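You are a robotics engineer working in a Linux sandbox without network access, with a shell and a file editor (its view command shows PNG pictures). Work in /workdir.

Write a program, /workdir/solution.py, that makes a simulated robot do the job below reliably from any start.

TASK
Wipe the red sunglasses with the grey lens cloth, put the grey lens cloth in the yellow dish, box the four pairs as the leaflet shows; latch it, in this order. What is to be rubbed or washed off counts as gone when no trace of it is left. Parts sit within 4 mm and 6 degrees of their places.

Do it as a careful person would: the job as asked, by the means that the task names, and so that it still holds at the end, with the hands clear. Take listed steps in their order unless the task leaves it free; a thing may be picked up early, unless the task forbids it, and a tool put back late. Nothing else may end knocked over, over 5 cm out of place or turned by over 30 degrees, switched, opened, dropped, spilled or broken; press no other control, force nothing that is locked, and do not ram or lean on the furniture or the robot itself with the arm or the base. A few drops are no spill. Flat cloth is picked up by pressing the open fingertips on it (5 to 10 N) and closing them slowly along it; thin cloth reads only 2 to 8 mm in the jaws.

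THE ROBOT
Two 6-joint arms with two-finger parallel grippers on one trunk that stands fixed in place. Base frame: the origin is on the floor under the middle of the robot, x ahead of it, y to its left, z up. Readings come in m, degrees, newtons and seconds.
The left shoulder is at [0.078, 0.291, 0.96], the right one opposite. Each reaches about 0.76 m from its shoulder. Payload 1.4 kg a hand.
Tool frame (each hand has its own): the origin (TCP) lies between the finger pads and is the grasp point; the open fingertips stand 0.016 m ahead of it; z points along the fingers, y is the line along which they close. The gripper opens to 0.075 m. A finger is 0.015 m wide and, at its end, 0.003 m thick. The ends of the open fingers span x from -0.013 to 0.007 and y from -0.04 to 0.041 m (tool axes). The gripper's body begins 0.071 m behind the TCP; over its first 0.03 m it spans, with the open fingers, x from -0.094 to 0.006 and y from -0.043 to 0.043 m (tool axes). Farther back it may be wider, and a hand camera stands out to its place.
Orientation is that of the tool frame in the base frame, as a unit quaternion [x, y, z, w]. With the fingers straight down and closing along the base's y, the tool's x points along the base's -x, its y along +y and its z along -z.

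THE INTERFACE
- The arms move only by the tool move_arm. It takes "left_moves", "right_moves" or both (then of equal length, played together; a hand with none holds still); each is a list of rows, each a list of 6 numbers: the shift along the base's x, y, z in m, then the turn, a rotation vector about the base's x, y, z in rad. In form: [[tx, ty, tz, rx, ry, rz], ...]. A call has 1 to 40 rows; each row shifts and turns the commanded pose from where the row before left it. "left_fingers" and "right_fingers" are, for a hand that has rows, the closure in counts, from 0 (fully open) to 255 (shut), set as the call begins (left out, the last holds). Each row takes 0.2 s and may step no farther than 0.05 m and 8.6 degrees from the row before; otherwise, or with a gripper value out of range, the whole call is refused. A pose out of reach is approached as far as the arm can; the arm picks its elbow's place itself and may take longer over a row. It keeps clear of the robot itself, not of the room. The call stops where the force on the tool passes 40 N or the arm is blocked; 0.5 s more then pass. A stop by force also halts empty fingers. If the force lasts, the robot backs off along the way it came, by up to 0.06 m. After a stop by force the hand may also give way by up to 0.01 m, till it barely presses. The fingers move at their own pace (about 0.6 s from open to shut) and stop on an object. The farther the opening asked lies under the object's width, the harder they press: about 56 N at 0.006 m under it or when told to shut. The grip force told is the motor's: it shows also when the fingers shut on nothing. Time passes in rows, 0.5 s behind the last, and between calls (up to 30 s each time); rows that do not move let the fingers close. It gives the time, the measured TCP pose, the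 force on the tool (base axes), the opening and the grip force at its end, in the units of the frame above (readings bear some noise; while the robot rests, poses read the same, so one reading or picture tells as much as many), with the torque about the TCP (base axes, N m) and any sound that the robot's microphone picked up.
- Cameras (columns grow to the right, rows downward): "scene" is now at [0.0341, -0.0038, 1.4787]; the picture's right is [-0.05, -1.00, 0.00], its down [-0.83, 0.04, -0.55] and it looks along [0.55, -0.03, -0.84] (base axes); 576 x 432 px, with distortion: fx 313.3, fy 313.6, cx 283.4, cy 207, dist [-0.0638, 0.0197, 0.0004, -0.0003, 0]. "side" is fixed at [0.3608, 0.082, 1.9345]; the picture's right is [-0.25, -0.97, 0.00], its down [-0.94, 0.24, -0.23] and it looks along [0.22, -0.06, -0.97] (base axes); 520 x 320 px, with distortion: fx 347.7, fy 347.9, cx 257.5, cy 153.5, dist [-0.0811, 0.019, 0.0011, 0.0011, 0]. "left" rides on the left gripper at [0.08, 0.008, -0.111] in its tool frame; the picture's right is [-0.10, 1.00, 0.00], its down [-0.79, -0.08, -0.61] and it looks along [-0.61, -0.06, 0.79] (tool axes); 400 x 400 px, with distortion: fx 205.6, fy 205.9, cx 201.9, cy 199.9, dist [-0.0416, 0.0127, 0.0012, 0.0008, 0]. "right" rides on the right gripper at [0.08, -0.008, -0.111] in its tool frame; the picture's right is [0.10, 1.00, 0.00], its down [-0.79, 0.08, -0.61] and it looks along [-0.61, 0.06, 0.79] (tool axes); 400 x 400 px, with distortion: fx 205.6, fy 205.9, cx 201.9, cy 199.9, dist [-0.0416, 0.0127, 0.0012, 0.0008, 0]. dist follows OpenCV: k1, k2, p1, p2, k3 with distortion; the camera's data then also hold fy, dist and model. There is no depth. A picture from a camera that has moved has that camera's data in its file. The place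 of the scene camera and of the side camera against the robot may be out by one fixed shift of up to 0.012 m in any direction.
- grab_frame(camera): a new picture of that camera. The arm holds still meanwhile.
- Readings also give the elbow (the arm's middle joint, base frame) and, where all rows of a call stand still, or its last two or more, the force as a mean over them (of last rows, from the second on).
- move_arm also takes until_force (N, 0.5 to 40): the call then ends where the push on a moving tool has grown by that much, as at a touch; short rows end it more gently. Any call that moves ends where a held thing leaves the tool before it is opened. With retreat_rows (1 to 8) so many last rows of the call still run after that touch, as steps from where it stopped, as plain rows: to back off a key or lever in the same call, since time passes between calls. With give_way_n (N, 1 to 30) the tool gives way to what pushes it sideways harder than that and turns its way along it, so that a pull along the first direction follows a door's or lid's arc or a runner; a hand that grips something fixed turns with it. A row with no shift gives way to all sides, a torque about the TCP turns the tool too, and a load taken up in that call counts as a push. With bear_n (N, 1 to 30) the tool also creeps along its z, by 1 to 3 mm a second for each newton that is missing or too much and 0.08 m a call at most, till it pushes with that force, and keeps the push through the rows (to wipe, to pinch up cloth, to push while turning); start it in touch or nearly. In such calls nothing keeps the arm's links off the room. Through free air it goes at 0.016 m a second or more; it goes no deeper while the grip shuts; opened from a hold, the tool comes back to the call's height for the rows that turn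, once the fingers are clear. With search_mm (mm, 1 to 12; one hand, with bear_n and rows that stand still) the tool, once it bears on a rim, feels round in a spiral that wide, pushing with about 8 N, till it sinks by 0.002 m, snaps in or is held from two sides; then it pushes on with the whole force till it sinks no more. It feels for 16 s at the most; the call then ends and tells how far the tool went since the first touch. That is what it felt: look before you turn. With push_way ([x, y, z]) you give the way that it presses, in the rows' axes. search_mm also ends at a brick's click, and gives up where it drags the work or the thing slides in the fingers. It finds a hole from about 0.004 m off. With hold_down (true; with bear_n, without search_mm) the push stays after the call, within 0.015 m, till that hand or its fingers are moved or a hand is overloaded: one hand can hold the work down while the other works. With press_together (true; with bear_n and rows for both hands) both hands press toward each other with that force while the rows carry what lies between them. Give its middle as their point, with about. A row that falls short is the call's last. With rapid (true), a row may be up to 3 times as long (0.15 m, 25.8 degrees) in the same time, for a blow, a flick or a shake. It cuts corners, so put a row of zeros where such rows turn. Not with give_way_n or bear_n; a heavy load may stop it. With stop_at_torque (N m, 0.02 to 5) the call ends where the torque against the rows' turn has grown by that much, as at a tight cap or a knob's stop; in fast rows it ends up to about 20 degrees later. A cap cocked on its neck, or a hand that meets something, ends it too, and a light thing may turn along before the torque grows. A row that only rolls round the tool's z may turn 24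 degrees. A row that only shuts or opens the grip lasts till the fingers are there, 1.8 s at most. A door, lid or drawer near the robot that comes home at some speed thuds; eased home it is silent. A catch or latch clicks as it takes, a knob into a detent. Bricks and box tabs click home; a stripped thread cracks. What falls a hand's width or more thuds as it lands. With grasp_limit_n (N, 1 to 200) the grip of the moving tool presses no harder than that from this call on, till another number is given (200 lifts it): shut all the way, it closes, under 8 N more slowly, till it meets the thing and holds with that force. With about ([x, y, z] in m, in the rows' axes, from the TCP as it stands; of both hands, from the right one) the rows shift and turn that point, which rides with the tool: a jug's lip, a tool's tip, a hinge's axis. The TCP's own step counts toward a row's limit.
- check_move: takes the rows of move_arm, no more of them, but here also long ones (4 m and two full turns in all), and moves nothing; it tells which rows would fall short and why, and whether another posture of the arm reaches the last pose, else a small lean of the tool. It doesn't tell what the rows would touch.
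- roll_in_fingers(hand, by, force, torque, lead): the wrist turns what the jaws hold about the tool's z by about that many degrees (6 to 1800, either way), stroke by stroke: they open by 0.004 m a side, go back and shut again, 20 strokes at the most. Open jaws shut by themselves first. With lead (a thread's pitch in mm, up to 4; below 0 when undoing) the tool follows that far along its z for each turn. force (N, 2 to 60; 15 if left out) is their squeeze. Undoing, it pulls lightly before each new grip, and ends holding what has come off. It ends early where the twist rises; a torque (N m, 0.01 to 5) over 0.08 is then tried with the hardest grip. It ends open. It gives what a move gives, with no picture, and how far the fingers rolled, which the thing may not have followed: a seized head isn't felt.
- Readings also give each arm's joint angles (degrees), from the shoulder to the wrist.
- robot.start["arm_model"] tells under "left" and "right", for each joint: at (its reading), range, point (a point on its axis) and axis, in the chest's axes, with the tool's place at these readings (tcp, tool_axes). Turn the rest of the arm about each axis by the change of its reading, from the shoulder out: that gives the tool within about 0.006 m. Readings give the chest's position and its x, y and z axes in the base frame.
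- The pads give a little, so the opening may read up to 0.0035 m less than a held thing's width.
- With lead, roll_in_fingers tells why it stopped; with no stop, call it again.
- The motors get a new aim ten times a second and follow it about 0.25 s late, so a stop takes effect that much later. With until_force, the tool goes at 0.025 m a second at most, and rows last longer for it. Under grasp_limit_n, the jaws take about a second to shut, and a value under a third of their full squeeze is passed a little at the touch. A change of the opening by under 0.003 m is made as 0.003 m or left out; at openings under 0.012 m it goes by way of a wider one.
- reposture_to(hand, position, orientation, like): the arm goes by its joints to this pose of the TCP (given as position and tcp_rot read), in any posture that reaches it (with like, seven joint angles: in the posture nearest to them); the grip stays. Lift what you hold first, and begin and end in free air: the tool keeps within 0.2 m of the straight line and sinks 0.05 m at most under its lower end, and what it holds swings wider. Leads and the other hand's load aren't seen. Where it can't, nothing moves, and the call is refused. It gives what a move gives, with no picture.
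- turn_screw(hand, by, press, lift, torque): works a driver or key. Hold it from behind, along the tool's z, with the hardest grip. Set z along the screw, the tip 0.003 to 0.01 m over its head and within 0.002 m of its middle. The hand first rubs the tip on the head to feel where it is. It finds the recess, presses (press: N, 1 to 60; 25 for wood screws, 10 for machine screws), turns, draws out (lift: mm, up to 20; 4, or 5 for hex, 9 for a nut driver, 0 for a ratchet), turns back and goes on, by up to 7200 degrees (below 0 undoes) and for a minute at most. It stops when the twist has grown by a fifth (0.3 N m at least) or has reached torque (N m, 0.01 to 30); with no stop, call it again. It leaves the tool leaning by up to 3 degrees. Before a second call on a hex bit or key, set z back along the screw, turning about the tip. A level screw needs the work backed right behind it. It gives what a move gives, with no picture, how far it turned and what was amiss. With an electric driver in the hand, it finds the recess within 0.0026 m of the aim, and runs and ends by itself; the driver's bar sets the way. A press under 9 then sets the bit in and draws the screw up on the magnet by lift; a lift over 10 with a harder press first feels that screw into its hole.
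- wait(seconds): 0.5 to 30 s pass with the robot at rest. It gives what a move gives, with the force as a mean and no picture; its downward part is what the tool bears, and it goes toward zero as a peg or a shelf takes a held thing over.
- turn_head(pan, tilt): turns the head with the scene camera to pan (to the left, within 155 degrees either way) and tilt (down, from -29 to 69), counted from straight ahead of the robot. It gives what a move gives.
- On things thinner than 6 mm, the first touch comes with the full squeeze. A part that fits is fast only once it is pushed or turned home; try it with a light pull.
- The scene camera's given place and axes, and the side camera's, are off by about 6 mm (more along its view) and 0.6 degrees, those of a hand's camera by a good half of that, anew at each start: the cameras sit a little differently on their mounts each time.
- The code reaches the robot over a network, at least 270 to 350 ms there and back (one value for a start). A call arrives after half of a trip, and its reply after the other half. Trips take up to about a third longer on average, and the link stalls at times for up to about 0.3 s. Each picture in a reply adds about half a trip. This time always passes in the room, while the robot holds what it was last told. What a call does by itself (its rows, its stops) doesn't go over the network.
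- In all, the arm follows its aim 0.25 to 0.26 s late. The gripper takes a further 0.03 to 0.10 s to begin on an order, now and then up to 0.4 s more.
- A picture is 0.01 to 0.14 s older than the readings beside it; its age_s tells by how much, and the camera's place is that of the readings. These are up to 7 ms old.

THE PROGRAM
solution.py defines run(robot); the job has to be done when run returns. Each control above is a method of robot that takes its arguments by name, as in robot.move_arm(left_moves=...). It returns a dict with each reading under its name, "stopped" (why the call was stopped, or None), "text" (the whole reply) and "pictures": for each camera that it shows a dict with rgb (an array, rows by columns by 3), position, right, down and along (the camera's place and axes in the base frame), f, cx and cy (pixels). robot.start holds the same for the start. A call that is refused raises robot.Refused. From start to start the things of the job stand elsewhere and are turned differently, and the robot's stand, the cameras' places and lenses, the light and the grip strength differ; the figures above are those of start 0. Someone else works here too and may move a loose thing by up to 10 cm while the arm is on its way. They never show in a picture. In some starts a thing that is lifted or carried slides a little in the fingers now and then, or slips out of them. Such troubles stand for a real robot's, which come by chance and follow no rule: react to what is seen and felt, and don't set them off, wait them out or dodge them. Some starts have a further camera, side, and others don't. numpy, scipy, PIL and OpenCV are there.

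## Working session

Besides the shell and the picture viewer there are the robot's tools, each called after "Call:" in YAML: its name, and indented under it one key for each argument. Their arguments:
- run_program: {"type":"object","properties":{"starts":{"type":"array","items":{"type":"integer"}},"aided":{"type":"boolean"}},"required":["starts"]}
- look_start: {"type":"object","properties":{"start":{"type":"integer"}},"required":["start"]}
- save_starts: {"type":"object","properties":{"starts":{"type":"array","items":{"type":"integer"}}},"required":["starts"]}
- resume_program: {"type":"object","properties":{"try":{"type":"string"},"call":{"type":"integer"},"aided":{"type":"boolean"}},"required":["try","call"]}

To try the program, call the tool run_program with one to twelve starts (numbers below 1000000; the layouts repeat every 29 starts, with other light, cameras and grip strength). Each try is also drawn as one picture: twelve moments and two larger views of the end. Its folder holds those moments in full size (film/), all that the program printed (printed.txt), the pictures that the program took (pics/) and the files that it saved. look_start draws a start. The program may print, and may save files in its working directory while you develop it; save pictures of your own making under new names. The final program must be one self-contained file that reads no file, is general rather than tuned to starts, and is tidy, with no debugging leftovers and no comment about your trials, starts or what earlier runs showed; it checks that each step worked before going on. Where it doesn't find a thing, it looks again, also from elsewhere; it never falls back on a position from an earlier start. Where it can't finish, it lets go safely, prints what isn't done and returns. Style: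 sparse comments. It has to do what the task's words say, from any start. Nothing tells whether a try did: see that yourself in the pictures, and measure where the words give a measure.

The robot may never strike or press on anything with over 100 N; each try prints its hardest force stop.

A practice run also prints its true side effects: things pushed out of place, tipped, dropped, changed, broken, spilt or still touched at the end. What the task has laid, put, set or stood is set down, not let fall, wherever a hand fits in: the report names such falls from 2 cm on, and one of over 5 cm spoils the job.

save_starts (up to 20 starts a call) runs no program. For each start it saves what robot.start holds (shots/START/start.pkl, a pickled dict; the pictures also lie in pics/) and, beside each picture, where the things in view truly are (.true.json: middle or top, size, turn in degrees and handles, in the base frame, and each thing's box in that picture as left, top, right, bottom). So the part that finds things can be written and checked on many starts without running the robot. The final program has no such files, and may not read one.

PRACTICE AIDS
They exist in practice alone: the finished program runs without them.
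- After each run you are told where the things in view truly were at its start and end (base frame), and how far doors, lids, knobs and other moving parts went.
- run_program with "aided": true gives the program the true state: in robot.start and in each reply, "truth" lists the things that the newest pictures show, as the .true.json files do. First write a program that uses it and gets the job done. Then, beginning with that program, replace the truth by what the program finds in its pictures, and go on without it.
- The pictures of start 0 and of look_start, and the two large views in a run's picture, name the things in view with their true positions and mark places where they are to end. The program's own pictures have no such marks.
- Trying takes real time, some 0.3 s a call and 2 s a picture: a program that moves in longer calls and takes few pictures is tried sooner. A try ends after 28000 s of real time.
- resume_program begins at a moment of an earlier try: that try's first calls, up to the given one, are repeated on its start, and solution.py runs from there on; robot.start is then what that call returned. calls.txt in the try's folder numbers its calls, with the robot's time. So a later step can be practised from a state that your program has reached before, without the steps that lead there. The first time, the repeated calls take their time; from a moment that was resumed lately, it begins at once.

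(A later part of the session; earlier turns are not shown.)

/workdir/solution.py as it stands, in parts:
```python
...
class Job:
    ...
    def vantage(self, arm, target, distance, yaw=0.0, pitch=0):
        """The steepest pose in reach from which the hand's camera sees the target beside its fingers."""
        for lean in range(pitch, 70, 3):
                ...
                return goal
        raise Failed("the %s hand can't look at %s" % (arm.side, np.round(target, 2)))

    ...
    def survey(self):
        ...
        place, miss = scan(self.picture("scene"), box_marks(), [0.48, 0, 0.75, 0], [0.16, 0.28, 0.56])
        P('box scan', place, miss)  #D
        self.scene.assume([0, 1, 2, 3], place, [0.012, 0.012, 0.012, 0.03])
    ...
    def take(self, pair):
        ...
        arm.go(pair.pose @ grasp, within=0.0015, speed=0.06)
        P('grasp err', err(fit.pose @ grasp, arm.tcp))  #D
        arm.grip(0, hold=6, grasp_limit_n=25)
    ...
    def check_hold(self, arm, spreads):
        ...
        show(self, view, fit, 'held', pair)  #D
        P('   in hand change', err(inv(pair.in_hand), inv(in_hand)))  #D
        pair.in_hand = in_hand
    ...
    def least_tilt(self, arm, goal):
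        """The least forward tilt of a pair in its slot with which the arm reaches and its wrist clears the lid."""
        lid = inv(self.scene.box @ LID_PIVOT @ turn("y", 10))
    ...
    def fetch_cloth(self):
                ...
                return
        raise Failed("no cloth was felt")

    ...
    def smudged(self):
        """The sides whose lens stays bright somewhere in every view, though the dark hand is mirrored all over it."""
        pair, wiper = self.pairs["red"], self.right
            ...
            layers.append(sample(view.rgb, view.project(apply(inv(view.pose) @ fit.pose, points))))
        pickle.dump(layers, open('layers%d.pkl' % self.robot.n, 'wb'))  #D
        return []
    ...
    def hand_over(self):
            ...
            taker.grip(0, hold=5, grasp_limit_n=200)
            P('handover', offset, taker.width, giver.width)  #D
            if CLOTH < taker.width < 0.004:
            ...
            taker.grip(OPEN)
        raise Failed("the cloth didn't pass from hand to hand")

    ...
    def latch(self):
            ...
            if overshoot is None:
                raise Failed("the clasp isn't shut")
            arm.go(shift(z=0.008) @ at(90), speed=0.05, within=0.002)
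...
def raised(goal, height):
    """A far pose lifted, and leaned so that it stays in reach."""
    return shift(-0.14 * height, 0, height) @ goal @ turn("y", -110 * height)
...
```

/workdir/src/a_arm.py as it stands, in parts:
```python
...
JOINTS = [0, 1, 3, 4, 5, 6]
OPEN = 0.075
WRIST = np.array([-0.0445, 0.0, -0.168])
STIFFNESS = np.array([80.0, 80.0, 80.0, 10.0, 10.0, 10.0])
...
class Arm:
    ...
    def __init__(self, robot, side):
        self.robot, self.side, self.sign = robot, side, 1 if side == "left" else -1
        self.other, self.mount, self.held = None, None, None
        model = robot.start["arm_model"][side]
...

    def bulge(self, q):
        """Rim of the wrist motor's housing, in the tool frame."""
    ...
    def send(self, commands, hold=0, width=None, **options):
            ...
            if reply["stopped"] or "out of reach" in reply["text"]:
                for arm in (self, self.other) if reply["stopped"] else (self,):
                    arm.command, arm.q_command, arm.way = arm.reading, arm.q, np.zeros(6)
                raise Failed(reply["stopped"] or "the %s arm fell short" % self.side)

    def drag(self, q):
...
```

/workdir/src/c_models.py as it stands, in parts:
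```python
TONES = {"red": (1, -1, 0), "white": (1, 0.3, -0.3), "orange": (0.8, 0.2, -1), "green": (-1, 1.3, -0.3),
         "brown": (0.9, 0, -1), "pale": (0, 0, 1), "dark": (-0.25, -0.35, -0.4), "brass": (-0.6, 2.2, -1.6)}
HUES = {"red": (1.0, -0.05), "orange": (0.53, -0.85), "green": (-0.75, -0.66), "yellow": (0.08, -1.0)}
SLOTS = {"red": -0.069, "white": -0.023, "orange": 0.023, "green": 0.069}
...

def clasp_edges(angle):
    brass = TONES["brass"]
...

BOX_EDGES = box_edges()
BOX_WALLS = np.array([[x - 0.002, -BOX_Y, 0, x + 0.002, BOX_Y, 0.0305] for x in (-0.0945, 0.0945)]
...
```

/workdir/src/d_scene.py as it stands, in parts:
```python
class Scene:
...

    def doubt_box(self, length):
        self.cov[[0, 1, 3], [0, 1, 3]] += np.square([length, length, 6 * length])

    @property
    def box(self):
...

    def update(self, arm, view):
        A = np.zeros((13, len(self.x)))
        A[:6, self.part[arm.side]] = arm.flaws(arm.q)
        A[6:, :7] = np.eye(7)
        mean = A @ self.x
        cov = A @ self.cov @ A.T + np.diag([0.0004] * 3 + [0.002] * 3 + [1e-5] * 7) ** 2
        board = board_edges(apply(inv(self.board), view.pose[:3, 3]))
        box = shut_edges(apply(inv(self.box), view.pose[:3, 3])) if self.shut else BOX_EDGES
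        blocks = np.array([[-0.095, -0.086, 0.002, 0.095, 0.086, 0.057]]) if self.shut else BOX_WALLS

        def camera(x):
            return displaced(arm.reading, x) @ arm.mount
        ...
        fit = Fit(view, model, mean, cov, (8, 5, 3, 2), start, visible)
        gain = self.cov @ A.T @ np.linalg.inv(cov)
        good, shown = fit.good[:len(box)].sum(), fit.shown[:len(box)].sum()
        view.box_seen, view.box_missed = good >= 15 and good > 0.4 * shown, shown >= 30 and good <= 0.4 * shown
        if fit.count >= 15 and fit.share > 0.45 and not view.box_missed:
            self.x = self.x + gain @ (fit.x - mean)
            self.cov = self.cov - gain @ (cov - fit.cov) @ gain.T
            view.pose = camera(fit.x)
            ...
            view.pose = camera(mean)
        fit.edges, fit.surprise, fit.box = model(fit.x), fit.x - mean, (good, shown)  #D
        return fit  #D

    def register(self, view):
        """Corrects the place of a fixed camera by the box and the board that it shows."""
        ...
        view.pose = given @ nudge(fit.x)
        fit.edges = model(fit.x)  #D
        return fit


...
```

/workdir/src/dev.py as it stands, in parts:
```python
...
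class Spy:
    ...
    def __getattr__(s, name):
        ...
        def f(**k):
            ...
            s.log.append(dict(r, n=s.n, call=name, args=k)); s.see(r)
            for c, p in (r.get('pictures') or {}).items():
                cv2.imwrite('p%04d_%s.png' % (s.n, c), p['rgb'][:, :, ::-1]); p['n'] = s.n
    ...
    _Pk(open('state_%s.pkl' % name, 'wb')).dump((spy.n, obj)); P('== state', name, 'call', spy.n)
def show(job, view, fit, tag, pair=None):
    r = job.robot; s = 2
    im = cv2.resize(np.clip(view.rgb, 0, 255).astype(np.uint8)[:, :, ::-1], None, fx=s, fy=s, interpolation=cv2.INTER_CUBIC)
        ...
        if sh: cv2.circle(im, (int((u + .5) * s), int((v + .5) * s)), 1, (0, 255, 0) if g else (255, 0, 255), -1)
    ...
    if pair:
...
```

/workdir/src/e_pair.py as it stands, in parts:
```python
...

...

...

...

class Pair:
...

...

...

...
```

View /tmp/a.png

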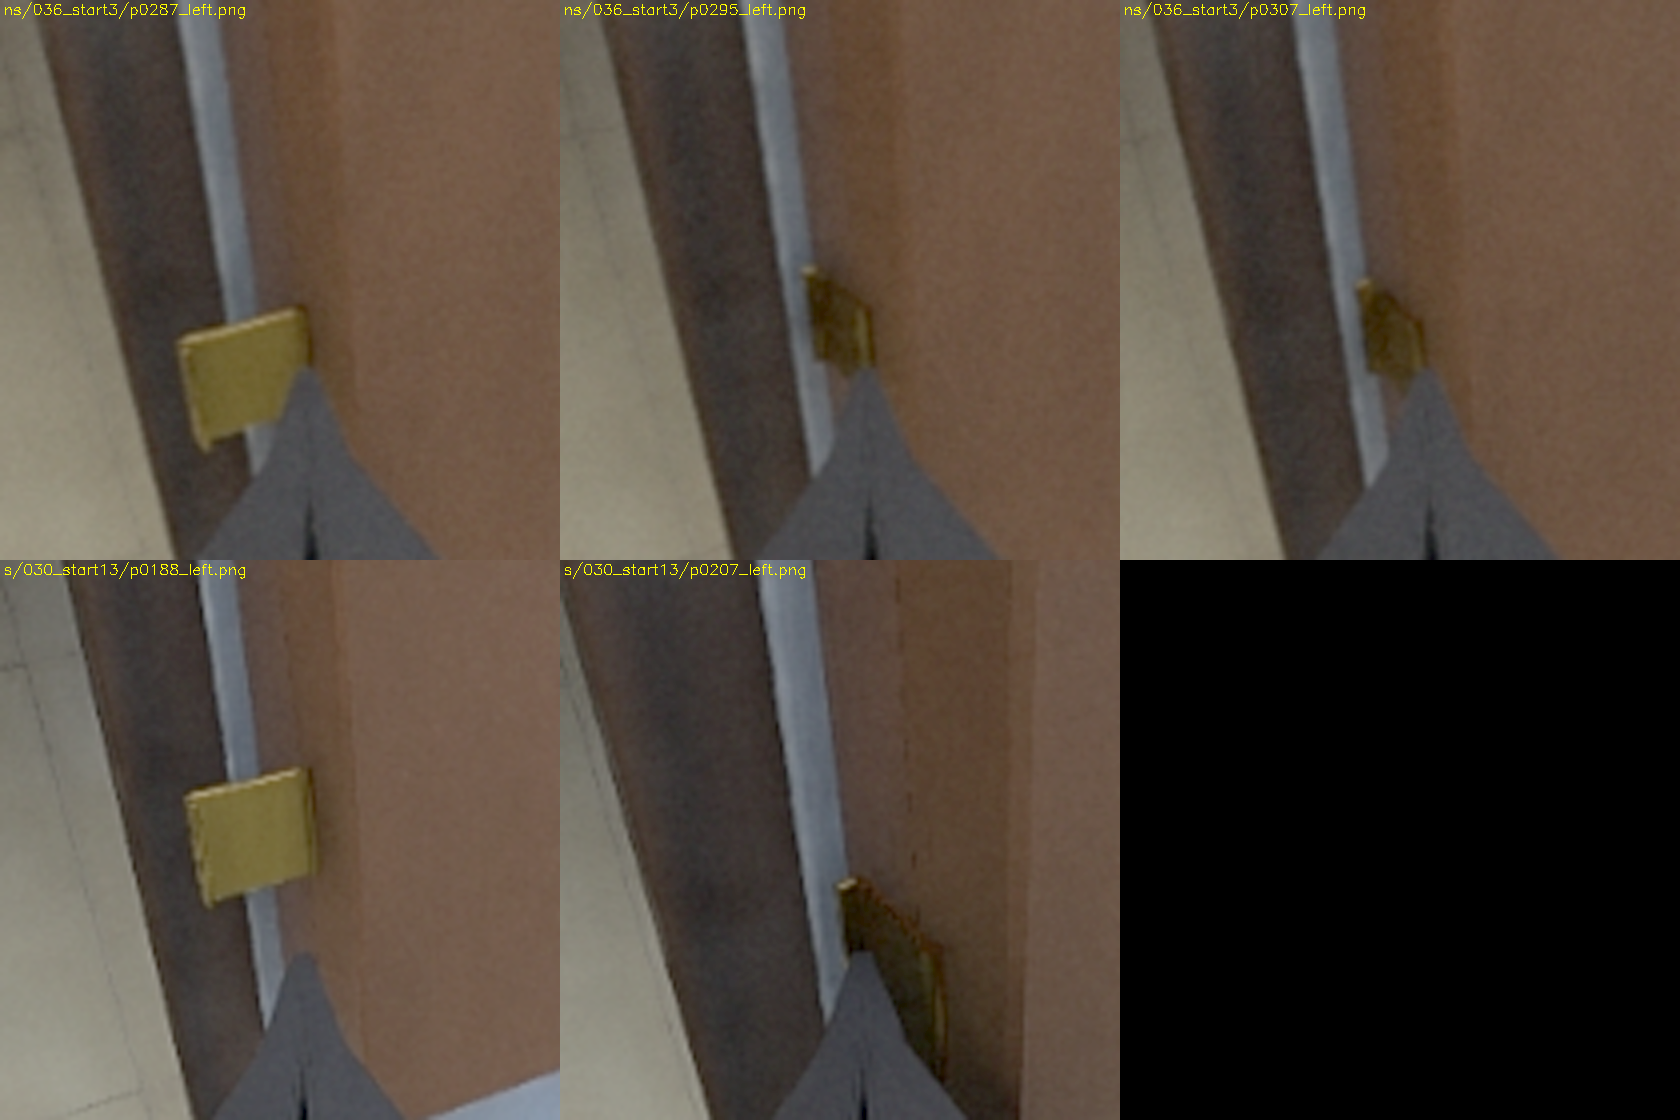

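```bash
cd /workdir && cp -r src src_ctx3 && python3 - <<'E'
import re
def sub(f,a,b):
    s=open(f).read(); assert s.count(a)==1,(f,a,s.count(a)); open(f,'w').write(s.replace(a,b))
f='src/a_arm.py'
sub(f,'OPEN = 0.075\n','OPEN, EMPTY = 0.075, 0.0006\nREADY = np.radians([20, 40, 80, 40, 90, 0])\n')
sub(f,'self.other, self.mount, self.held = None, None, None','self.other, self.mount, self.held, self.adrift = None, None, None, False')
sub(f,'''    def bulge(self, q):''','''    def reaches(self, goal, elbow=45):
        q, miss = self.solve(goal, READY)
        return miss < 0.001 and q[2] > np.radians(elbow) and (np.abs(q[[3, 5]]) < np.radians([78, 112])).all()

    def bulge(self, q):''')
sub(f,'''                for arm in (self, self.other) if reply["stopped"] else (self,):
                    arm.command, arm.q_command, arm.way = arm.reading, arm.q, np.zeros(6)
                raise Failed(reply["stopped"] or "the %s arm fell short" % self.side)
''','''                self.command, self.q_command, self.way = self.reading, self.q, np.zeros(6)
                self.adrift = self.other.adrift = True
                raise Failed(reply["stopped"] or "the %s arm fell short" % self.side)
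            if any(arm.held and arm.width < EMPTY for arm in (self, self.other)):
                raise Failed("a hand has lost what it held")

    def resync(self):
        """Finds the command again after a stop, from where the joints rest when led both ways."""
        middle, lags = self.q, []
        for q in (middle + 0.04, middle - 0.04, middle + 0.04):
            self.follow(np.linspace(self.q, q, 4)[1:], learn=False)
            lags.append(self.q - q)
        P('resync', self.side, np.degrees(lags).round(2))  #D
        self.q_command = self.q_command + np.mean(lags[1:], axis=0)
        self.command, self.adrift = self.fk(self.q_command), False
''')
f='src/c_models.py'
sub(f,', "brass": (-0.6, 2.2, -1.6)}','}')
sub(f,', "yellow": (0.08, -1.0)}','}')
s=open(f).read(); a=s.index('def clasp_edges'); b=s.index('BOX_EDGES =')
open(f,'w').write(s[:a]+s[a:b].replace('brass','dark')+s[b:])
f='src/d_scene.py'
sub(f,'''    def doubt_box(self, length):
        self.cov[[0, 1, 3], [0, 1, 3]] += np.square([length, length, 6 * length])

''','')
sub(f,'''    def update(self, arm, view):
        A = np.zeros((13, len(self.x)))
''','''    def update(self, arm, view):
        """Takes in a picture of a hand's camera; the box is sought farther off if it isn't where it was."""
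        for doubt in (0.0003, 0.004, 0.012):
            self.match(arm, view, doubt)
            if not view.box_missed:
                break

    def match(self, arm, view, doubt):
        prior, A = self.cov.copy(), np.zeros((13, len(self.x)))
        prior[[0, 1, 3], [0, 1, 3]] += np.square([doubt, doubt, 6 * doubt])
''')
sub(f,'cov = A @ self.cov @ A.T + np.diag','cov = A @ prior @ A.T + np.diag')
sub(f,'gain = self.cov @ A.T','gain = prior @ A.T')
sub(f,'self.cov = self.cov - gain','self.cov = prior - gain')
sub(f,'good >= 15 and good > 0.4 * shown, shown >= 30 and good <= 0.4 * shown','good >= 15 and good > 0.42 * shown, shown >= 30 and good <= 0.42 * shown')
sub(f,'''(good, shown)  #D
        return fit  #D
''','''(good, shown)  #D
        view.fit, view.doubt = fit, doubt  #D
''')
sub(f,'''        fit.edges = model(fit.x)  #D
        return fit
''','''        fit.edges = model(fit.x); view.fit = fit  #D
''')
f='src/e_pair.py'
s=open(f).read(); a=s.index('def clasp_angle'); b=s.index('def lens_points')
open(f,'w').write(s[:a]+'''def clasp_is_shut(view, box):
    def model(x):
        return moved(inv(view.pose) @ box @ shift(*x[:3]), clasp_edges(x[3]))

    fit = Fit(view, model, np.zeros(4), np.diag([0.0007, 0.002, 0.0007, 0.1]) ** 2, (6, 4, 3, 2))
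    view.fit = fit; fit.edges = model(fit.x)  #D
    return fit.count >= 14 and fit.x[3] < np.radians(5)


'''+s[b:])
sub(f,'''    def fit(self, view, guess, spreads, blocks=None):
        """Fits the pose, as a nudge about the bridge, and both folds."""
        centre, tone = pose(self.bridge), TONES[self.colour]
        mean, cov = np.r_[np.zeros(6), self.folds], np.diag(spreads) ** 2

        def place(x):
            return guess @ centre @ nudge(x) @ inv(centre)
''','''    def swung(self, T):
        """A turn about the bridge."""
        return pose(self.bridge) @ T @ pose(-self.bridge)

    def grasp(self, side, pitch):
        return hand(self.bridge + [0, side * 0.006, 0.003], -side * 90, pitch)

    def locate(self, view, guess, spreads, box=None, folds=None):
        """The fit near the guess or, failing that, farther off; None if the pair doesn't show there."""
        fits = []
        for wide in (spreads, np.maximum(spreads, LOOSE)):
            for angles in [self.folds] if folds is None else folds:
                fits.append(self.fit(view, guess, angles, wide, box))
                view.fit = max(fits, key=lambda fit: fit.count); view.fit.tries = len(fits)  #D
                if fits[-1].share > 0.58 and fits[-1].count >= 25:
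                    return fits[-1]
        best = max(fits, key=lambda fit: fit.count)
        return best if best.share > 0.43 and best.count >= 25 else None

    def fit(self, view, guess, folds, spreads, box):
        """Fits the pose, as a nudge about the bridge, and both folds."""
        mean, cov, tone = np.r_[np.zeros(6), folds], np.diag(spreads) ** 2, TONES[self.colour]

        def place(x):
            return guess @ self.swung(nudge(x))
''')
sub(f,'''            if blocks is not None:
                T = inv(blocks) @ view.pose''','''            if box is not None:
                T = inv(box) @ view.pose''')
sub(f,'''class Pair:''','''# Spreads of a pair's shift, turn and two folds about a guess.
LYING = [0.004, 0.004, 0.0005, 0.003, 0.003, 0.04, 0.03, 0.03]
SEATED = [0.003, 0.003, 0.001, 0.01, 0.08, 0.04, 0.03, 0.03]
SEIZED = [0.002, 0.002, 0.002, 0.04, 0.06, 0.03, 0.03, 0.03]
HELD = [0.0005, 0.002, 0.002, 0.05, 0.006, 0.01, 0.03, 0.03]
OFFERED = [0.004, 0.004, 0.004, 0.045, 0.045, 0.045, 0.1, 0.1]
LOOSE = [0.006, 0.008, 0.005, 0.15, 0.1, 0.1, 0.1, 0.1]


class Pair:''')
E
cat > src/f_job.py <<'E'


CLOTH = "cloth"
TIP = shift(-0.002, 0, -0.014)
FOOT, SEAT = -0.004, -0.0025
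FOLDED = np.radians([83.5, 88.5])
GRASPS = [(30, 0), (24, 0), (18, 0), (12, 0), (6, 0), (0, 0), (0, 6), (0, 12), (0, 18), (0, 24), (0, 32)]
PINCHES = [(0, 0), (0, 0), (0.02, -0.02), (-0.04, 0), (-0.04, -0.04), (0, -0.05), (-0.08, -0.02)]
ALONG = np.array([(20, 33), (64, 33), (64, 24), (20, 24), (22, 16), (64, 16), (62, 8), (28, 8)]) / 1000
ACROSS = np.array([(21, 34), (25, 9), (34, 7), (32, 35), (43, 35), (43, 7), (54, 7), (54, 35), (64, 33), (64, 9)]) / 1000


def raised(goal, height):
    """A far pose lifted, and leaned so that it stays in reach."""
    return shift(-0.14 * height, 0, height) @ goal @ turn("y", -110 * height)


def vantage(arm, target, distance, yaw=0.0):
    """The steepest pose in reach from which the hand's camera sees the target beside its fingers."""
    for pitch in range(0, 70, 3):
        goal = hand(target, yaw, pitch) @ pose(-np.array([0.08, 0, -0.111]) - distance * np.array([-0.28, 0, 0.96]))
        if arm.reaches(goal, 50):
            return goal
    raise Failed("the %s hand can't look at %s" % (arm.side, np.round(target, 2)))


def reaching(arm, point):
    """The steepest pose with the fingertips at a point out on the desk; leaning more, the camera would touch."""
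    x, y = point[:2] - arm.points[0, :2]
    for pitch in range(28, 48):
        goal = hand(point, np.degrees(np.arctan2(y, x)), pitch) @ TIP
        if arm.reaches(shift(z=0.025) @ goal, 31):
            return goal


class Job:
    def __init__(self, robot):
        self.robot = robot
        self.left, self.right = self.arms = Arm(robot, "left"), Arm(robot, "right")
        self.left.other, self.right.other = self.right, self.left
        self.scene = Scene(self.arms)
        self.pairs = {colour: Pair(colour) for colour in ("green", "orange", "white", "red")}
        self.cloth = None

    # Looking

    def picture(self, camera):
        return View(self.robot.grab_frame(camera=camera)["pictures"][camera])

    def look(self, arm, update=True):
        view = self.picture(arm.side)
        mask_gripper(view, arm.mount, arm.width)
        view.pose = arm.tcp @ arm.mount
        if update:
            self.scene.update(arm, view)
            show(self, view, 'scene')  #D
        return view

    def look_at_box(self, arm):
        view = self.look(arm)
        if not view.box_seen:
            raise Failed("the box doesn't show as it should")
        return view

    def nearest(self, point):
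        return self.left if apply(inv(self.scene.box), point)[1] > 0 else self.right

    def find_box(self):
        for pan in (None, 0, 25, -25):
            if pan is not None:
                self.robot.turn_head(pan=pan, tilt=52)
            place, miss = scan(self.picture("scene"), box_marks(), [0.48, 0, 0.75, 0], [0.16, 0.28, 0.56])
            P('box scan', place, miss)  #D
            if miss < 0.5:
                self.scene.assume([0, 1, 3], place[[0, 1, 3]], [0.012, 0.012, 0.03])
                return place
        raise Failed("the box wasn't found")

    def survey(self):
        for arm in self.arms:
            self.park(arm)
        place = self.find_box()
        self.scene.assume([4, 5, 2, 6], place, [0.012, 0.012, 0.012, 0.03])
        for arm in self.arms:
            s, mounts, seen = arm.sign, [], False
            for goal in (hand([0, s * 0.05, 0.15], -s * 20, 25), hand([-0.01, 0, 0.10], -s * 90, 30)):
                arm.go(self.scene.box @ goal, hold=5)
                view = self.picture(arm.side)
                mounts.append(fit_mount(view, arm))
                P('mount', mounts[-1][1], mm(mounts[-1][0][:3, 3]))  #D
                arm.mount = max(mounts, key=lambda mount: mount[1])[0]
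                mask_gripper(view, arm.mount, arm.width)
                self.scene.update(arm, view)
                show(self, view, 'scene')  #D
                seen |= view.box_seen
            if not seen:
                raise Failed("the %s camera doesn't show the box" % arm.side)
            self.sweep(arm, [pair for pair in self.pairs.values() if pair.pose is None])
        self.park(self.left)

    def spot(self, pair, view, centre, spans):
        for block in ([-BOX_X, -BOX_Y, 0, BOX_X, BOX_Y, BOX_TOP], BOX_WALLS[-1]):
            mask(view, apply(self.scene.box, corners(block)))
        place, _ = scan(view, {pair.colour: pair.tubes()[::2, :3]}, [*centre[:2], *self.scene.x[[2, 6]]], spans)
        fit = pair.locate(view, flat(place), LYING)
        show(self, view, 'spot', pair)  #D
        if fit and fit.count > 50:
            pair.pose = fit.pose
            return True
        return False

    def sweep(self, arm, pairs, x=-0.05, y=0.28, swing=0.64):
        """Looks down on one half of the board; tells whether all these pairs were found there."""
        arm.go(self.scene.board @ hand([x, arm.sign * y, 0.15], 0, 3 + 250 * (x + 0.05)), hold=5)
        view = self.look(arm)
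        return all([self.spot(pair, view, arm.tcp[:3, 3], [0.12, 0.2, swing]) for pair in pairs])

    def find(self, pair):
        """Takes a close look at a pair on the board, and seeks it anew if it isn't where it was."""
        sweeps = [(arm, x, y) for x, y in ((-0.05, 0.28), (0.03, 0.36)) for arm in self.arms]
        for _ in range(4):
            if pair.pose is not None:
                arm, middle = self.nearest(pair.pose[:3, 3]), apply(pair.pose, [0.03, 0, 0.03])
                arm.go(vantage(arm, middle, 0.2), hold=5, width=None if arm.held else OPEN)
                view = self.look(arm)
                fit = pair.locate(view, flat([*pair.pose[:2, 3], self.scene.x[2], rotvec(pair.pose)[2]]), LYING)
                show(self, view, 'near', pair)  #D
                if fit and fit.count > 50:
                    pair.pose = fit.pose
                    return arm
                if self.spot(pair, view, middle, [0.14, 0.14, np.pi]):
                    continue
                sweeps.sort(key=lambda sweep: sweep[0] is not arm)
            if not any(self.sweep(arm, [pair], x, y, np.pi) for arm, x, y in sweeps):
                break
        raise Failed("the %s pair wasn't found" % pair.colour)

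    def check_hold(self, arm, spreads):
        pair, view = arm.held, self.look(arm)
        fit = pair.locate(view, view.pose @ inv(arm.mount) @ pair.in_hand, spreads, self.scene.box)
        show(self, view, 'held', pair)  #D
        if not fit:
            raise Failed("the %s pair doesn't show in the hand" % pair.colour)
        P('   in hand change', err(inv(pair.in_hand), inv(arm.mount @ inv(view.pose) @ fit.pose)))  #D
        pair.in_hand = arm.mount @ inv(view.pose) @ fit.pose

    def inspect(self, arm, folds=None):
        """Measures the pair that the other hand holds out."""
        pair, view = arm.other.held, self.look(arm, False)
        fit = pair.locate(view, pair.pose, OFFERED, folds=folds)
        show(self, view, 'inspect', pair)  #D
        if not fit:
            raise Failed("the %s pair doesn't show where it is held" % pair.colour)
        P('    ', err(pair.pose, fit.pose))  #D
        pair.pose, pair.folds = fit.pose, np.clip(fit.folds, 0, FOLDED)

    # Taking and putting back

    def park(self, arm):
        arm.go(hand([0.28, arm.sign * 0.36, 0.97]), speed=0.2, hold=4)

    def seize(self, arm, pair, goal, opening):
        arm.go(goal, within=0.0015, speed=0.06)
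        P('grasp err', err(goal, arm.tcp))  #D
        if norm(gap(goal, arm.tcp)[:3]) < 0.006:
            arm.grip(0, hold=6, grasp_limit_n=25)
        P('width', arm.width)  #D
        if not 0.0015 < arm.width < 0.008:
            arm.grip(opening)
            raise Failed("the bridge of the %s pair wasn't caught" % pair.colour)
        arm.held = pair

    def take(self, pair, arm):
        s = arm.sign
        for pitch, twist in GRASPS:
            twist = pair.swung(turn("z", s * twist))
            grasp = twist @ pair.grasp(s, pitch)
            if arm.reaches(shift(z=0.06) @ pair.pose @ grasp):
                break
        else:
            raise Failed("the %s pair is out of reach" % pair.colour)
        P('grasp', pitch, rotvec(twist))  #D
        arm.go(shift(z=0.07) @ pair.pose @ grasp, shift(z=0.035) @ pair.pose @ grasp, width=0.03, hold=4)
        view = self.look(arm)
        fit = pair.locate(view, pair.pose, LYING)
        show(self, view, 'last', pair)  #D
        if not fit or norm(gap(pair.pose, fit.pose)[:2]) > 0.006:
            raise Failed("the %s pair has been moved" % pair.colour)
        self.seize(arm, pair, pair.pose @ grasp, 0.03)
        pair.home = pair.pose @ twist
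        pair.in_hand = inv(arm.tcp) @ pair.home
        arm.go(shift(z=0.06) @ arm.tcp, speed=0.08, hold=4)
        self.check_hold(arm, SEIZED)

    def put_back(self, arm):
        pair = arm.held
        if arm.tcp[2, 3] > self.scene.x[2] + 0.2:
            arm.go(hand([0.36, arm.sign * 0.14, 0.99], -arm.sign * 85, 42), hold=0)
        arm.go(shift(z=0.06) @ pair.home @ inv(pair.in_hand), hold=5)
        with suppress(Failed):
            self.check_hold(arm, HELD)
        arm.go(shift(z=0.006) @ pair.home @ inv(pair.in_hand), within=0.002, speed=0.05)
        arm.go(shift(z=-0.001) @ pair.home @ inv(pair.in_hand), speed=0.02)
        pair.pose, arm.held = pair.home, None
        arm.grip(0.02, hold=4)
        arm.go(shift(z=0.07) @ arm.tcp, speed=0.08, hold=0)

    # The cloth

    def pinch(self, arm, goal):
        arm.go(shift(z=0.025) @ goal, width=0.024, within=0.004, speed=0.1)
        arm.go(goal, speed=0.05, learn=False)
        arm.push([-0.7, 0, -5])
        P('pinch', goal[:3, 3], err(goal, arm.tcp), arm.force)  #D
        arm.grip(0.013, hold=1)
        arm.grip(0, hold=3, grasp_limit_n=200)
        P('   width', arm.width)  #D
        arm.go(raised(goal, 0.11 if arm.width > EMPTY else 0.03), speed=0.05, learn=False)
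        return arm.width > EMPTY

    def fetch_cloth(self, arm):
        """The cloth doesn't show in the pictures, so it is felt for, first behind the board to the right of the box."""
        if self.cloth is None:
            self.cloth = apply(self.scene.board, [BOARD_X + 0.118, -BOX_Y - 0.077, -0.002])
        goals = [reaching(arm, self.cloth + [x, y, 0]) for x, y in PINCHES]
        for k, goal in enumerate(goal for goal in goals if goal is not None):
            if k == 0:
                arm.go(shift(x=-0.04) @ raised(goal, 0.1), hold=0, width=0.024)
            if self.pinch(arm, goal):
                arm.held = CLOTH
                arm.go(hand([0.40, arm.sign * 0.25, 1.03], -arm.sign * 20, 25))
                return
        raise Failed("no cloth was felt")

    def lay_cloth(self, arm, point):
        goal = reaching(arm, point + 0.01 * UP)
        if goal is None:
            raise Failed("the place for the cloth is out of reach")
        arm.go(raised(goal, 0.11), hold=0)
        arm.go(goal, speed=0.05)
        P('laid', err(goal, arm.tcp), arm.width)  #D
        self.cloth, arm.held = point, None
        arm.grip(0.04, hold=5)
        arm.go(shift(x=-0.02) @ raised(goal, 0.12), speed=0.06)
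        arm.grip(0, hold=4)
        if arm.width > EMPTY:
            arm.held = CLOTH
            raise Failed("the cloth clings to the fingers")
        self.park(arm)

    def over_lens(self, y, z, height, pitch=18):
        return self.pairs["red"].pose @ pose(lens_points(y, z)) @ turn("y", -90) @ hand(UP * height, 0, pitch) @ TIP

    def rub(self, side, strokes):
        pair, wiper, holder = self.pairs["red"], self.right, self.left
        wiper.go(self.over_lens(0, 0.04, 0.06), hold=5)
        self.inspect(wiper)
        in_hand = inv(holder.tcp) @ pair.pose
        L0 = holder.tcp  #D
        wiper.go(self.over_lens(side * 0.04, 0.032, 0.04), hold=0)
        wiper.go(*(self.over_lens(side * y, z, -0.006) for y, z in [(0.04, 0.025), *strokes]), speed=0.04, hold=0, learn=False)
        P('rub', side, mm(apply(inv(pair.pose) @ wiper.tcp, [.002, 0, .014])), err(L0, holder.tcp), wiper.width, holder.width)  #D
        wiper.go(self.over_lens(side * 0.04, 0.02, 0.035), speed=0.06, hold=0, learn=False)
        pair.pose = holder.tcp @ in_hand

    def smudged(self):
        """The sides whose lens stays bright somewhere in every view, though the dark hand is mirrored all over it."""
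        pair, wiper = self.pairs["red"], self.right
        (points, inside), layers = lens_map(), []
        across = np.array([-0.088, -0.054, -0.02, 0.02, 0.054, 0.088])
        for y, z, pitch in [(y, 0.032, 14) for y in across] + [(-y, 0.046, 3) for y in across]:
            wiper.go(self.over_lens(y, z, 0.024, pitch))
            view = self.look(wiper, False)
            fit = pair.fit(view, pair.pose, pair.folds, OFFERED, None)
            layers.append(sample(view.rgb, view.project(apply(inv(view.pose) @ fit.pose, points))))
        pickle.dump(layers, open('layers%d.pkl' % self.robot.n, 'wb'))  #D
        rim = np.percentile(np.median(layers, axis=0) @ TONES["red"], 95)
        marks = ndimage.binary_opening((np.min(layers, axis=0)[..., 1] > 0.4 * rim) & inside, np.ones((3, 3)))
        P('smudges', rim, [marks[points[..., 1] * side > 0].sum() for side in (1, -1)])  #D
        return [side for side in (1, -1) if marks[points[..., 1] * side > 0].any()]

    def wipe(self):
        pair, wiper, holder = self.pairs["red"], self.right, self.left
        if not wiper.held:
            self.fetch_cloth(wiper)
        self.find(pair)
        self.take(pair, holder)
        shown = hand([0.34, 0.03, 1.0], -80, 68, 85) @ inv(pair.grasp(1, 30))
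        holder.go(hand([0.38, 0.13, 0.98], -85, 40, 25), shown @ inv(pair.in_hand), hold=5)
        pair.pose = holder.tcp @ pair.in_hand
        wiper.go(hand([0.40, -0.25, 1.03], 20, 25), self.over_lens(0, 0.02, 0.12), hold=0)
        sides = [1, -1]
        for _ in range(3):
            for strokes in (ALONG, ACROSS):
                for side in sides:
                    self.rub(side, strokes)
            sides = self.smudged()
            if not sides:
                break
        else:
            print("Not sure: something on the red pair's lenses still looks like a mark, and doesn't rub off.")
        wiper.go(self.over_lens(0, 0.02, 0.13), hand([0.34, -0.2, 1.05], 60, 45))
        self.put_back(holder)

    def hand_over(self):
        giver, taker, tip = self.right, self.left, np.array([0.34, 0, 1.1])
        taker.go(hand(tip + [0, 0.13, -0.04], -85, 78), width=OPEN)
        giver.go(hand(tip, 85, 80) @ TIP, within=0.003)
        for offset in ([0, 0.018, -0.045], [0, 0.03, -0.055], [0, 0.005, -0.05], [0, 0.04, -0.025]):
            taker.go(hand(tip + offset, -85, 78), speed=0.08, within=0.003)
            taker.grip(0, hold=5, grasp_limit_n=200)
            P('handover', offset, taker.width, giver.width)  #D
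            if EMPTY < taker.width < 0.004:
                giver.held, taker.held = None, CLOTH
                giver.grip(0.02)
                giver.go(giver.tcp @ shift(z=-0.09), speed=0.08)
                self.park(giver)
                return
            taker.grip(OPEN)
        raise Failed("the cloth didn't pass from hand to hand")

    def find_dish(self):
        arm, height = self.left, self.scene.x[2]
        arm.go(hand([0.30, 0.34, 1.0], -10, 20))
        view = self.picture("scene")
        self.scene.register(view)
        show(self, view, 'register')  #D
        dish = dish_middle(view, height)
        P('dish', dish)  #D
        for y in (0.2, 0.32, 0.44, 0.26):
            aim = apply(self.scene.board, [0.2, y, 0]) if dish is None else dish
            goal = reaching(arm, aim - [0.02, 0, 0])
            if goal is not None:
                arm.go(shift(x=-0.04) @ raised(goal, 0.16), hold=5)
                dish = dish_middle(self.look(arm), height)
                P('dish', dish)  #D
                if dish is not None and norm(dish - aim) < 0.02:
                    return dish
        raise Failed("the yellow dish wasn't found in reach")

    def put_cloth_away(self):
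        if not (self.left.held or self.right.held):
            self.fetch_cloth(self.nearest(self.cloth))
        if self.right.held:
            self.hand_over()
        self.lay_cloth(self.left, self.find_dish())

    # Folding and boxing

    def fold(self, holder):
        """With the temples upward, the other hand's fingertip sweeps them shut, the inner one first."""
        pair, pusher, s = holder.held, holder.other, holder.sign
        shown = hand([0.30, -s * 0.01, 1.12], -s * 92, 90, -s * 86) @ inv(pair.grasp(s, 30)) @ inv(pair.in_hand)
        shown[0, 3] += 0.29 - apply(shown, [0, 0, -0.11])[0] + 0.014
        holder.go(hand([0.34, s * 0.15, 1.0], -s * 80, 45, -s * 20), shown, hold=5)
        pair.pose = holder.tcp @ pair.in_hand
        lean = turn("x", -s * 42) @ turn("y", -10) @ turn("z", 180)
        hinge = np.array(pair.shape["temple"][:3]) / 1000

        def at(side, degrees, back=0.0, off=0.0):
            p = (hinge + rot(-UP * np.radians(degrees)) @ [0.047, 0.008 + off, -0.004]) * [1, side, 1]
            spin = side * (80 - 0.45 * degrees if side == s else 20 - 0.22 * degrees)
            return pair.pose @ pose(p) @ lean @ turn("z", spin) @ shift(z=-back)

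        watch = pair.pose @ shift(0.075, 0, 0.03) @ lean @ shift(z=-0.085)
        pusher.go(watch @ shift(z=-0.06), watch, hold=5, width=0)
        self.inspect(pusher)
        for k, side in ((1, 1), (0, -1)):
            shut = np.degrees(FOLDED[k])
            for overshoot in (5, 10, 14):
                if pair.folds[k] > FOLDED[k] - np.radians(4):
                    break
                pusher.go(at(side, 0, 0.07, 0.02), at(side, 0, 0, 0.02), speed=0.1)
                pusher.go(*(at(side, a) for a in np.linspace(0, shut + overshoot, 8)), speed=0.06)
                P('pushed', err(at(side, shut + overshoot), pusher.tcp), pusher.force, holder.force)  #D
                pusher.go(at(side, shut, 0, 0.02), at(side, shut, 0.07, 0.03), watch, speed=0.1, hold=5)
                self.inspect(pusher, [np.where(np.arange(2) == k, a, pair.folds) for a in np.linspace(FOLDED[k], 0, 5)])
            if pair.folds[k] < FOLDED[k] - np.radians(6):
                raise Failed("a temple of the %s pair doesn't fold" % pair.colour)
        pusher.go(watch @ shift(z=-0.06), speed=0.2, hold=0)
        self.park(pusher)
        holder.go(hand([0.32, s * 0.08, 1.02], -s * 90, 55, -s * 30), hold=0)

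    def over_slot(self, pair, height=0.0, tilt=0.0):
        foot = shift(SLOTS[pair.colour] + SEAT + FOOT, 0, BOX_FLOOR + height)
        return self.scene.box @ foot @ turn("y", -tilt) @ shift(-FOOT)

    def least_tilt(self, arm, pair):
        """The least forward tilt of a pair in its slot with which the arm reaches and its wrist clears the lid."""
        lid = inv(self.scene.box @ LID_PIVOT @ turn("y", 10))
        for tilt in range(25):
            goal = self.over_slot(pair, 0, tilt) @ inv(pair.in_hand)
            if arm.reaches(goal) and apply(lid @ goal, arm.bulge(arm.solve(goal, READY)[0]))[:, 0].max() < -0.011:
                return tilt
        raise Failed("the %s slot is out of reach" % pair.colour)

    def stow(self, arm):
        pair, s = arm.held, arm.sign
        arm.go(self.scene.box @ shift(-0.02, s * 0.17, 0.09) @ inv(pair.in_hand), hold=5)
        self.check_hold(arm, HELD)
        tilt = self.least_tilt(arm, pair)
        P('tilt', tilt)  #D
        arm.go(*(self.over_slot(pair, h, tilt + 57 * h) @ inv(pair.in_hand) for h in (0.07, 0.035)), hold=5)
        self.look_at_box(arm)
        arm.go(self.over_slot(pair, 0.012, tilt) @ inv(pair.in_hand), speed=0.05, within=0.003, hold=4)
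        self.look(arm)
        self.set_down(arm, tilt)

    def set_down(self, arm, tilt):
        pair = arm.held
        goal = self.over_slot(pair, 0, tilt) @ inv(pair.in_hand)
        for _ in range(3):
            arm.go(shift(z=0.003) @ goal, speed=0.03, within=0.0012)
            P('above', err(shift(z=0.003) @ goal, arm.tcp))  #D
            arm.go(shift(z=-0.001) @ goal, speed=0.02)
            P('down', err(goal, arm.tcp))  #D
            if norm(gap(goal, arm.tcp)[:3] * [1, 1, 0.4]) < 0.002:
                break
        if norm(gap(goal, arm.tcp)[:3]) > 0.007:
            raise Failed("the %s pair doesn't go down into its slot" % pair.colour)
        arm.held, pair.boxed_by = None, arm
        arm.grip(arm.width + 0.009, hold=4)
        if tilt > 6:
            arm.go(displaced(arm.tcp, [0.0006 * tilt, 0, 0.002, 0, -0.004 * tilt, 0]), speed=0.02)
        arm.go(displaced(arm.tcp, [0, 0, 0.05, 0, -0.05, 0]), speed=0.05, hold=0)
        arm.go(shift(min(0, 0.01 - SLOTS[pair.colour]), 0, 0.02) @ arm.tcp, hold=0)

    def misplaced(self, pair):
        """Measures a boxed pair; tells how far it is off its place, as a share of 4 mm and of 6 degrees."""
        arm = pair.boxed_by
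        arm.go(vantage(arm, apply(self.scene.box, [min(SLOTS[pair.colour] - 0.01, 0.015), 0, 0.04]), 0.19, -arm.sign * 15), width=OPEN, hold=5)
        view = self.look_at_box(arm)
        for tilt in (0, 18, -18):
            fit = pair.locate(view, self.over_slot(pair, 0, tilt), SEATED, self.scene.box)
            show(self, view, 'stowed', pair)  #D
            if fit:
                pair.pose, error = fit.pose, gap(self.over_slot(pair) @ shift(z=0.022), fit.pose @ shift(z=0.022))
                P('   off', mm(error[:3]), np.degrees(error[3:]).round(1))  #D
                return max(norm(error[:3]) / 0.004, norm(error[3:]) / np.radians(6))
        raise Failed("the %s pair doesn't show in its slot" % pair.colour)

    def reseat(self, pair):
        arm = pair.boxed_by
        tilt = self.least_tilt(arm, pair)
        bridge = apply(pair.pose, pair.bridge)
        goal = pose(bridge + self.scene.box[:3, :3] @ [0, arm.sign * 0.006, 0.003], self.over_slot(pair, 0, tilt) @ inv(pair.in_hand))
        clear = displaced(goal, [0, 0, 0.05, 0, -0.05, 0])
        arm.go(shift(min(0, 0.01 - SLOTS[pair.colour]), 0, 0.02) @ clear, clear, width=0.016, hold=0)
        arm.go(blend(clear, goal, 0.4), speed=0.05, within=0.0015)
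        self.seize(arm, pair, goal, 0.016)
        pair.in_hand = pose((apply(inv(arm.tcp), bridge) - apply(pair.in_hand, pair.bridge)) * [1, 0, 1]) @ pair.in_hand
        arm.go(self.over_slot(pair, 0.01, tilt) @ inv(pair.in_hand), speed=0.04)
        self.set_down(arm, tilt)

    def box_pair(self, pair):
        if not pair.boxed_by:
            arm = self.find(pair)
            self.take(pair, arm)
            self.fold(arm)
            keep(self.robot, self, 'folded_' + pair.colour)  #D
            self.stow(arm)
        for allowed in (0.6, 0.65, 0.75, 0.85):
            if self.misplaced(pair) < allowed:
                self.park(pair.boxed_by)
                return
            self.reseat(pair)
        raise Failed("the %s pair doesn't sit in its place" % pair.colour)

    # Lid and clasp

    def shut_lid(self):
        """The open fingers straddle a side edge of the lid, draw it over and let it down."""
        arm = self.left if self.scene.x[1] < -0.025 else self.right
        s, width = arm.sign, 0.058

        def at(degrees, depth):
            lid = self.scene.box @ LID_PIVOT @ turn("y", degrees)
            goal = hand(apply(lid, [-0.15, s * BOX_Y, 0]), -s * np.interp(degrees, [0, 40], [54, 62]), np.interp(degrees, [20, 70], [60, 78]))
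            x, y, _ = s * lid[:3, 2] @ goal[:3, :3]
            return goal @ turn("z", -np.degrees(np.arctan2(x, y))) @ shift(-0.002, s * width / 2, depth - 0.016)

        if not self.scene.shut:
            arm.go(vantage(arm, apply(self.scene.box, [-0.02, 0, 0.04]), 0.22, -s * 30), width=width, hold=5)
            self.look_at_box(arm)
            arm.go(shift(x=-0.1) @ at(92, -0.04), at(92, -0.03), hold=5)
            arm.go(at(92, 0.05), speed=0.05, within=0.003)
            arm.go(at(75, 0.046), at(60, 0.04), at(45, 0.03), at(22, 0.02), at(12, 0.015), at(4, 0.01), speed=0.05, learn=False)
            arm.go(at(1.5, 0.002), shift(y=s * 0.02) @ at(1.5, 0), speed=0.01, learn=False)
            arm.go(at(10, -0.05))
            self.park(arm)
            self.note_lid()
        if not self.scene.shut:
            raise Failed("the lid is still open")

    def note_lid(self):
        """The lid is down once the coloured marks of the slots no longer show."""
        _, miss = scan(self.picture("scene"), box_marks(), self.scene.x[:4], [0.12, 0.12, 0.32])
        P('lid marks', miss)  #D
        self.scene.shut = miss > 0.5

    def latch(self):
        arm = self.left

        def at(degrees):
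            return self.scene.box @ hand(apply(CLASP_PIVOT @ turn("y", degrees), [-0.004, 0, -0.025]), 0, 22, -90) @ TIP

        def view_clasp():
            arm.go(self.scene.box @ hand([-0.115, -0.005, 0.085], 0, 22, -90), width=0, hold=5)
            return self.look_at_box(arm)

        view_clasp()
        for overshoot in (6, 12, 20):
            arm.go(shift(z=0.008) @ at(90), speed=0.05, within=0.002)
            arm.go(*(at(a) for a in np.linspace(80, -overshoot, 7)), speed=0.025, learn=False, hold=4)
            arm.go(shift(-0.02, 0, 0.015) @ at(0), speed=0.05, hold=0)
            view = view_clasp()
            shut = clasp_is_shut(view, self.scene.box)
            show(self, view, 'clasp'); P(view.fit.x, lidtruth(self))  #D
            if shut:
                return
        raise Failed("the clasp isn't shut")

    # Setbacks

    def clear_hands(self):
        """Backs both hands off, puts a held pair back on the board and parks the arms."""
        for arm in self.arms:
            if arm.held and arm.width < EMPTY:
                below = np.r_[arm.tcp[:2, 3], self.scene.x[2]]
                if arm.held is CLOTH:
                    self.cloth = below
                else:
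                    arm.held.pose = pose(below, arm.held.home)
                arm.held = None
        for arm in sorted(self.arms, key=lambda arm: isinstance(arm.held, Pair)):
            with suppress(Failed):
                if arm.tcp[2, 3] < self.scene.x[2] + 0.1:
                    arm.go(shift(-0.01, 0, 0.06) @ arm.tcp @ turn("y", -5), speed=0.06, hold=0)
                else:
                    arm.go(arm.tcp @ shift(z=-0.05), speed=0.08, hold=0)
            if isinstance(arm.held, Pair):
                if arm.adrift:
                    arm.resync()
                self.put_back(arm)
            self.park(arm)
            if arm.adrift:
                arm.resync()

    def recover(self):
        self.clear_hands()
        if all(pair.boxed_by for pair in self.pairs.values()):
            self.note_lid()
        if not self.scene.shut and self.right.mount is not None:
            self.find_box()
            arm = self.right if self.left.held else self.left
            arm.go(vantage(arm, apply(self.scene.box, [-0.02, 0, 0.04]), 0.22, -arm.sign * 30), width=OPEN, hold=5)
            self.look_at_box(arm)
            self.park(arm)

    def attempt(self, step, tries=4):
        for k in range(tries):
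            try:
                if k:
                    self.recover()
                step()
                return True
            except (Failed, self.robot.Refused) as trouble:
                print("Setback:", trouble)
                P('SETBACK', self.robot.n, trouble, [l.strip().split(', ', 1)[-1] for l in traceback.format_exc().split('\n') if 'File' in l][1:])  #D
        return False

    def finish(self):
        self.clear_hands()
        for arm in self.arms:
            if arm.held is CLOTH:
                self.lay_cloth(arm, apply(self.scene.board, [BOARD_X + 0.07, arm.sign * 0.2, 0]))

    def steps(self):
        return [("finding the box", self.survey),
                ("wiping the red sunglasses", self.wipe),
                ("putting the cloth in the yellow dish", self.put_cloth_away),
                *(("boxing the %s pair" % colour, partial(self.box_pair, pair)) for colour, pair in self.pairs.items()),
                ("shutting the lid", self.shut_lid),
                ("latching the clasp", self.latch)]
E
sed -i 's/^def find_dish(view, height):/def dish_middle(view, height):/; s/self.pose, self.home, self.in_hand, self.folds = None, None, None, np.zeros(2)/self.pose, self.home, self.in_hand, self.boxed_by, self.folds = None, None, None, None, np.zeros(2)/' src/e_pair.py
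sed -i '1i from contextlib import suppress\nfrom functools import partial\n' src/a_arm.py
python3 - <<'E'
f='/workdir/src/dev.py'; s=open(f).read()
s=s.replace("def show(job, view, fit, tag, pair=None):\n    r = job.robot; s = 2","def show(job, view, tag, pair=None):\n    r = job.robot; s = 2; fit = view.fit")
s=s.replace("'_'.join(tag.split()[:2])","tag + (pair.colour if tag == 'spot' else '')")
s=s.replace("    if pair:\n","    if tag == 'scene' and view.doubt > .001: o += ' DOUBT %s %s' % (view.doubt, view.box_missed)\n    if getattr(fit, 'tries', 1) > 1: o += ' TRIES %d' % fit.tries\n    if pair:\n")
s+='''
def drive(robot, path=None, first=0, last=99):
    r, J = resume(robot, path) if path else (Spy(robot), None)
    try:
        J = J or Job(r)
        for k, (name, step) in list(enumerate(J.steps()))[first:last]:
            if not J.attempt(step): P('NOT DONE', name); break
            keep(r, J, 'step%d' % (k + 1))
        else: P('ALL DONE')
        J.finish(); J.picture('scene')
    except Exception: P(traceback.format_exc())
    finally: r.dump()
'''
open(f,'w').write(s)
E
cat > exp/full.py <<'E'
def run(robot): drive(robot)
E
./b.sh full; python3 -m pyflakes solution.py 2>&1 | head
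cat > tools/foldik.py <<'E'
from lib import *
J=state('036_start0/state_surveyed.pkl')
for holder in J.arms:
  s=holder.sign; pusher=holder.other; pair=J.pairs['white']
  for pitch in (40,30,15,0,-8):
    ih=inv(pair.grasp(s,pitch))@pair.swung(turn('y',-3))
    shown = hand([0.30, -s * 0.01, 1.12], -s * 92, 90, -s * 86) @ inv(pair.grasp(s, 30)) @ inv(ih)
    shown[0, 3] += 0.29 - apply(shown, [0, 0, -0.11])[0] + 0.014
    if pitch==30: print(fmt(gap(hand([0.30, -s * 0.01, 1.12], -s * 92, 90, -s * 83),shown)))
    q,m=holder.solve(shown,np.radians([0,10,110,-20,20,0])); P=shown@ih
    lean = turn("x", -s * 42) @ turn("y", -10) @ turn("z", 180); hinge = np.array(pair.shape["temple"][:3]) / 1000
    def at(side, degrees, back=0.0, off=0.0):
        p = (hinge + rot(-UP * np.radians(degrees)) @ [0.047, 0.008 + off, -0.004]) * [1, side, 1]
        spin = side * (80 - 0.45 * degrees if side == s else 20 - 0.22 * degrees)
        return P @ pose(p) @ lean @ turn("z", spin) @ shift(z=-back)
    Q=[pusher.solve(at(sd,a,b,.02),np.radians([0,10,110,-20,20,0])) for sd in(1,-1) for a in(0,45,95) for b in(0,.07)]
    qq=np.degrees([x[0] for x in Q])
    print(holder.side,pitch,shown[:3,3],np.degrees(q).round(),'%.4f'%m,'cam',apply(shown,[.08,0,-.111]).round(2),'| pusher',qq.min(0).round(),qq.max(0).round(),'%.4f'%max(x[1] for x in Q))
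pair=J.pairs['red']
for pitch in (40,30,15,0):
    g=hand([0.34, 0.03, 1.0], -80, 68, 85) @ inv(pair.grasp(1, 30))@pair.grasp(1,pitch); q,m=J.left.solve(g,np.radians([0,10,110,-20,20,0])); print(pitch,np.degrees(q).round(),m)
E
python3 tools/foldik.py
```

```text
python3.13: No module named pyflakes
left 40 [ 0.2808 -0.01    1.1202] [ 35. -19. 140. -33.  23. -88.] 0.0000 cam [0.38 0.08 1.12] | pusher [ 11. -46.  95.   6.  26. -41.] [ 39.   7. 117.  53.  53.  68.] 0.0000
[-0.2 -0.   0.2] mm [ 2.53 -1.59 -0.25] deg
left 30 [ 0.2998 -0.01    1.1202] [ 37. -21. 141. -31.  35. -88.] 0.0000 cam [0.38 0.1  1.12] | pusher [  9. -43.  90.   7.  24. -43.] [ 34.  11. 116.  52.  48.  68.] 0.0000
left 15 [ 0.3282 -0.01    1.1202] [ 42. -22. 140. -29.  55. -89.] 0.0000 cam [0.38 0.12 1.12] | pusher [  7. -37.  83.   8.  23. -45.] [ 29.  17. 114.  50.  43.  67.] 0.0000
left 0 [ 0.355  -0.01    1.1202] [ 48. -19. 138. -29.  76. -88.] 0.0000 cam [0.37 0.13 1.12] | pusher [  5. -32.  74.   9.  22. -47.] [ 25.  23. 112.  48.  39.  66.] 0.0000
left -8 [ 0.368  -0.01    1.1202] [ 51. -17. 136. -29.  87. -88.] 0.0000 cam [0.37 0.13 1.13] | pusher [  5. -29.  70.  10.  21. -48.] [ 23.  26. 110.  47.  38.  66.] 0.0000
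right 40 [0.2808 0.01   1.1202] [ 31. -13. 136. -27.  19. -91.] 0.0000 cam [ 0.38 -0.08  1.12] | pusher [ 12. -52. 100.  -1.  27. -37.] [ 47.   1. 120.  48.  60.  71.] 0.0000
[-0.2  0.   0.2] mm [-2.53 -1.59  0.25] deg
right 30 [0.2998 0.01   1.1202] [ 33. -15. 136. -25.  31. -92.] 0.0000 cam [ 0.38 -0.1   1.12] | pusher [ 10. -48.  96.  -0.  25. -40.] [ 41.   5. 119.  48.  54.  71.] 0.0000
right 15 [0.3282 0.01   1.1202] [ 37. -16. 136. -23.  51. -92.] 0.0000 cam [ 0.38 -0.12  1.12] | pusher [  7. -43.  89.   1.  23. -42.] [ 34.  11. 116.  46.  48.  70.] 0.0000
right 0 [0.355  0.01   1.1202] [ 43. -14. 134. -23.  71. -91.] 0.0000 cam [ 0.37 -0.13  1.12] | pusher [  6. -38.  82.   2.  22. -44.] [ 29.  16. 115.  44.  43.  69.] 0.0000
right -8 [0.368  0.01   1.1202] [ 46. -11. 132. -23.  82. -91.] 0.0000 cam [ 0.37 -0.13  1.13] | pusher [  6. -35.  78.   2.  22. -45.] [ 27.  19. 114.  43.  41.  69.] 0.0000
40 [ 25.  -6. 138. -20.  49.  61.] 4.668164936646466e-07
30 [ 22.   1. 130.  -9.  39.  53.] 6.216149892184448e-07
15 [ 21.  13. 112.  18.  27.  34.] 5.482371140668746e-07
0 [22. 30. 86. 60. 22.  4.] 2.788625851035981e-06
```

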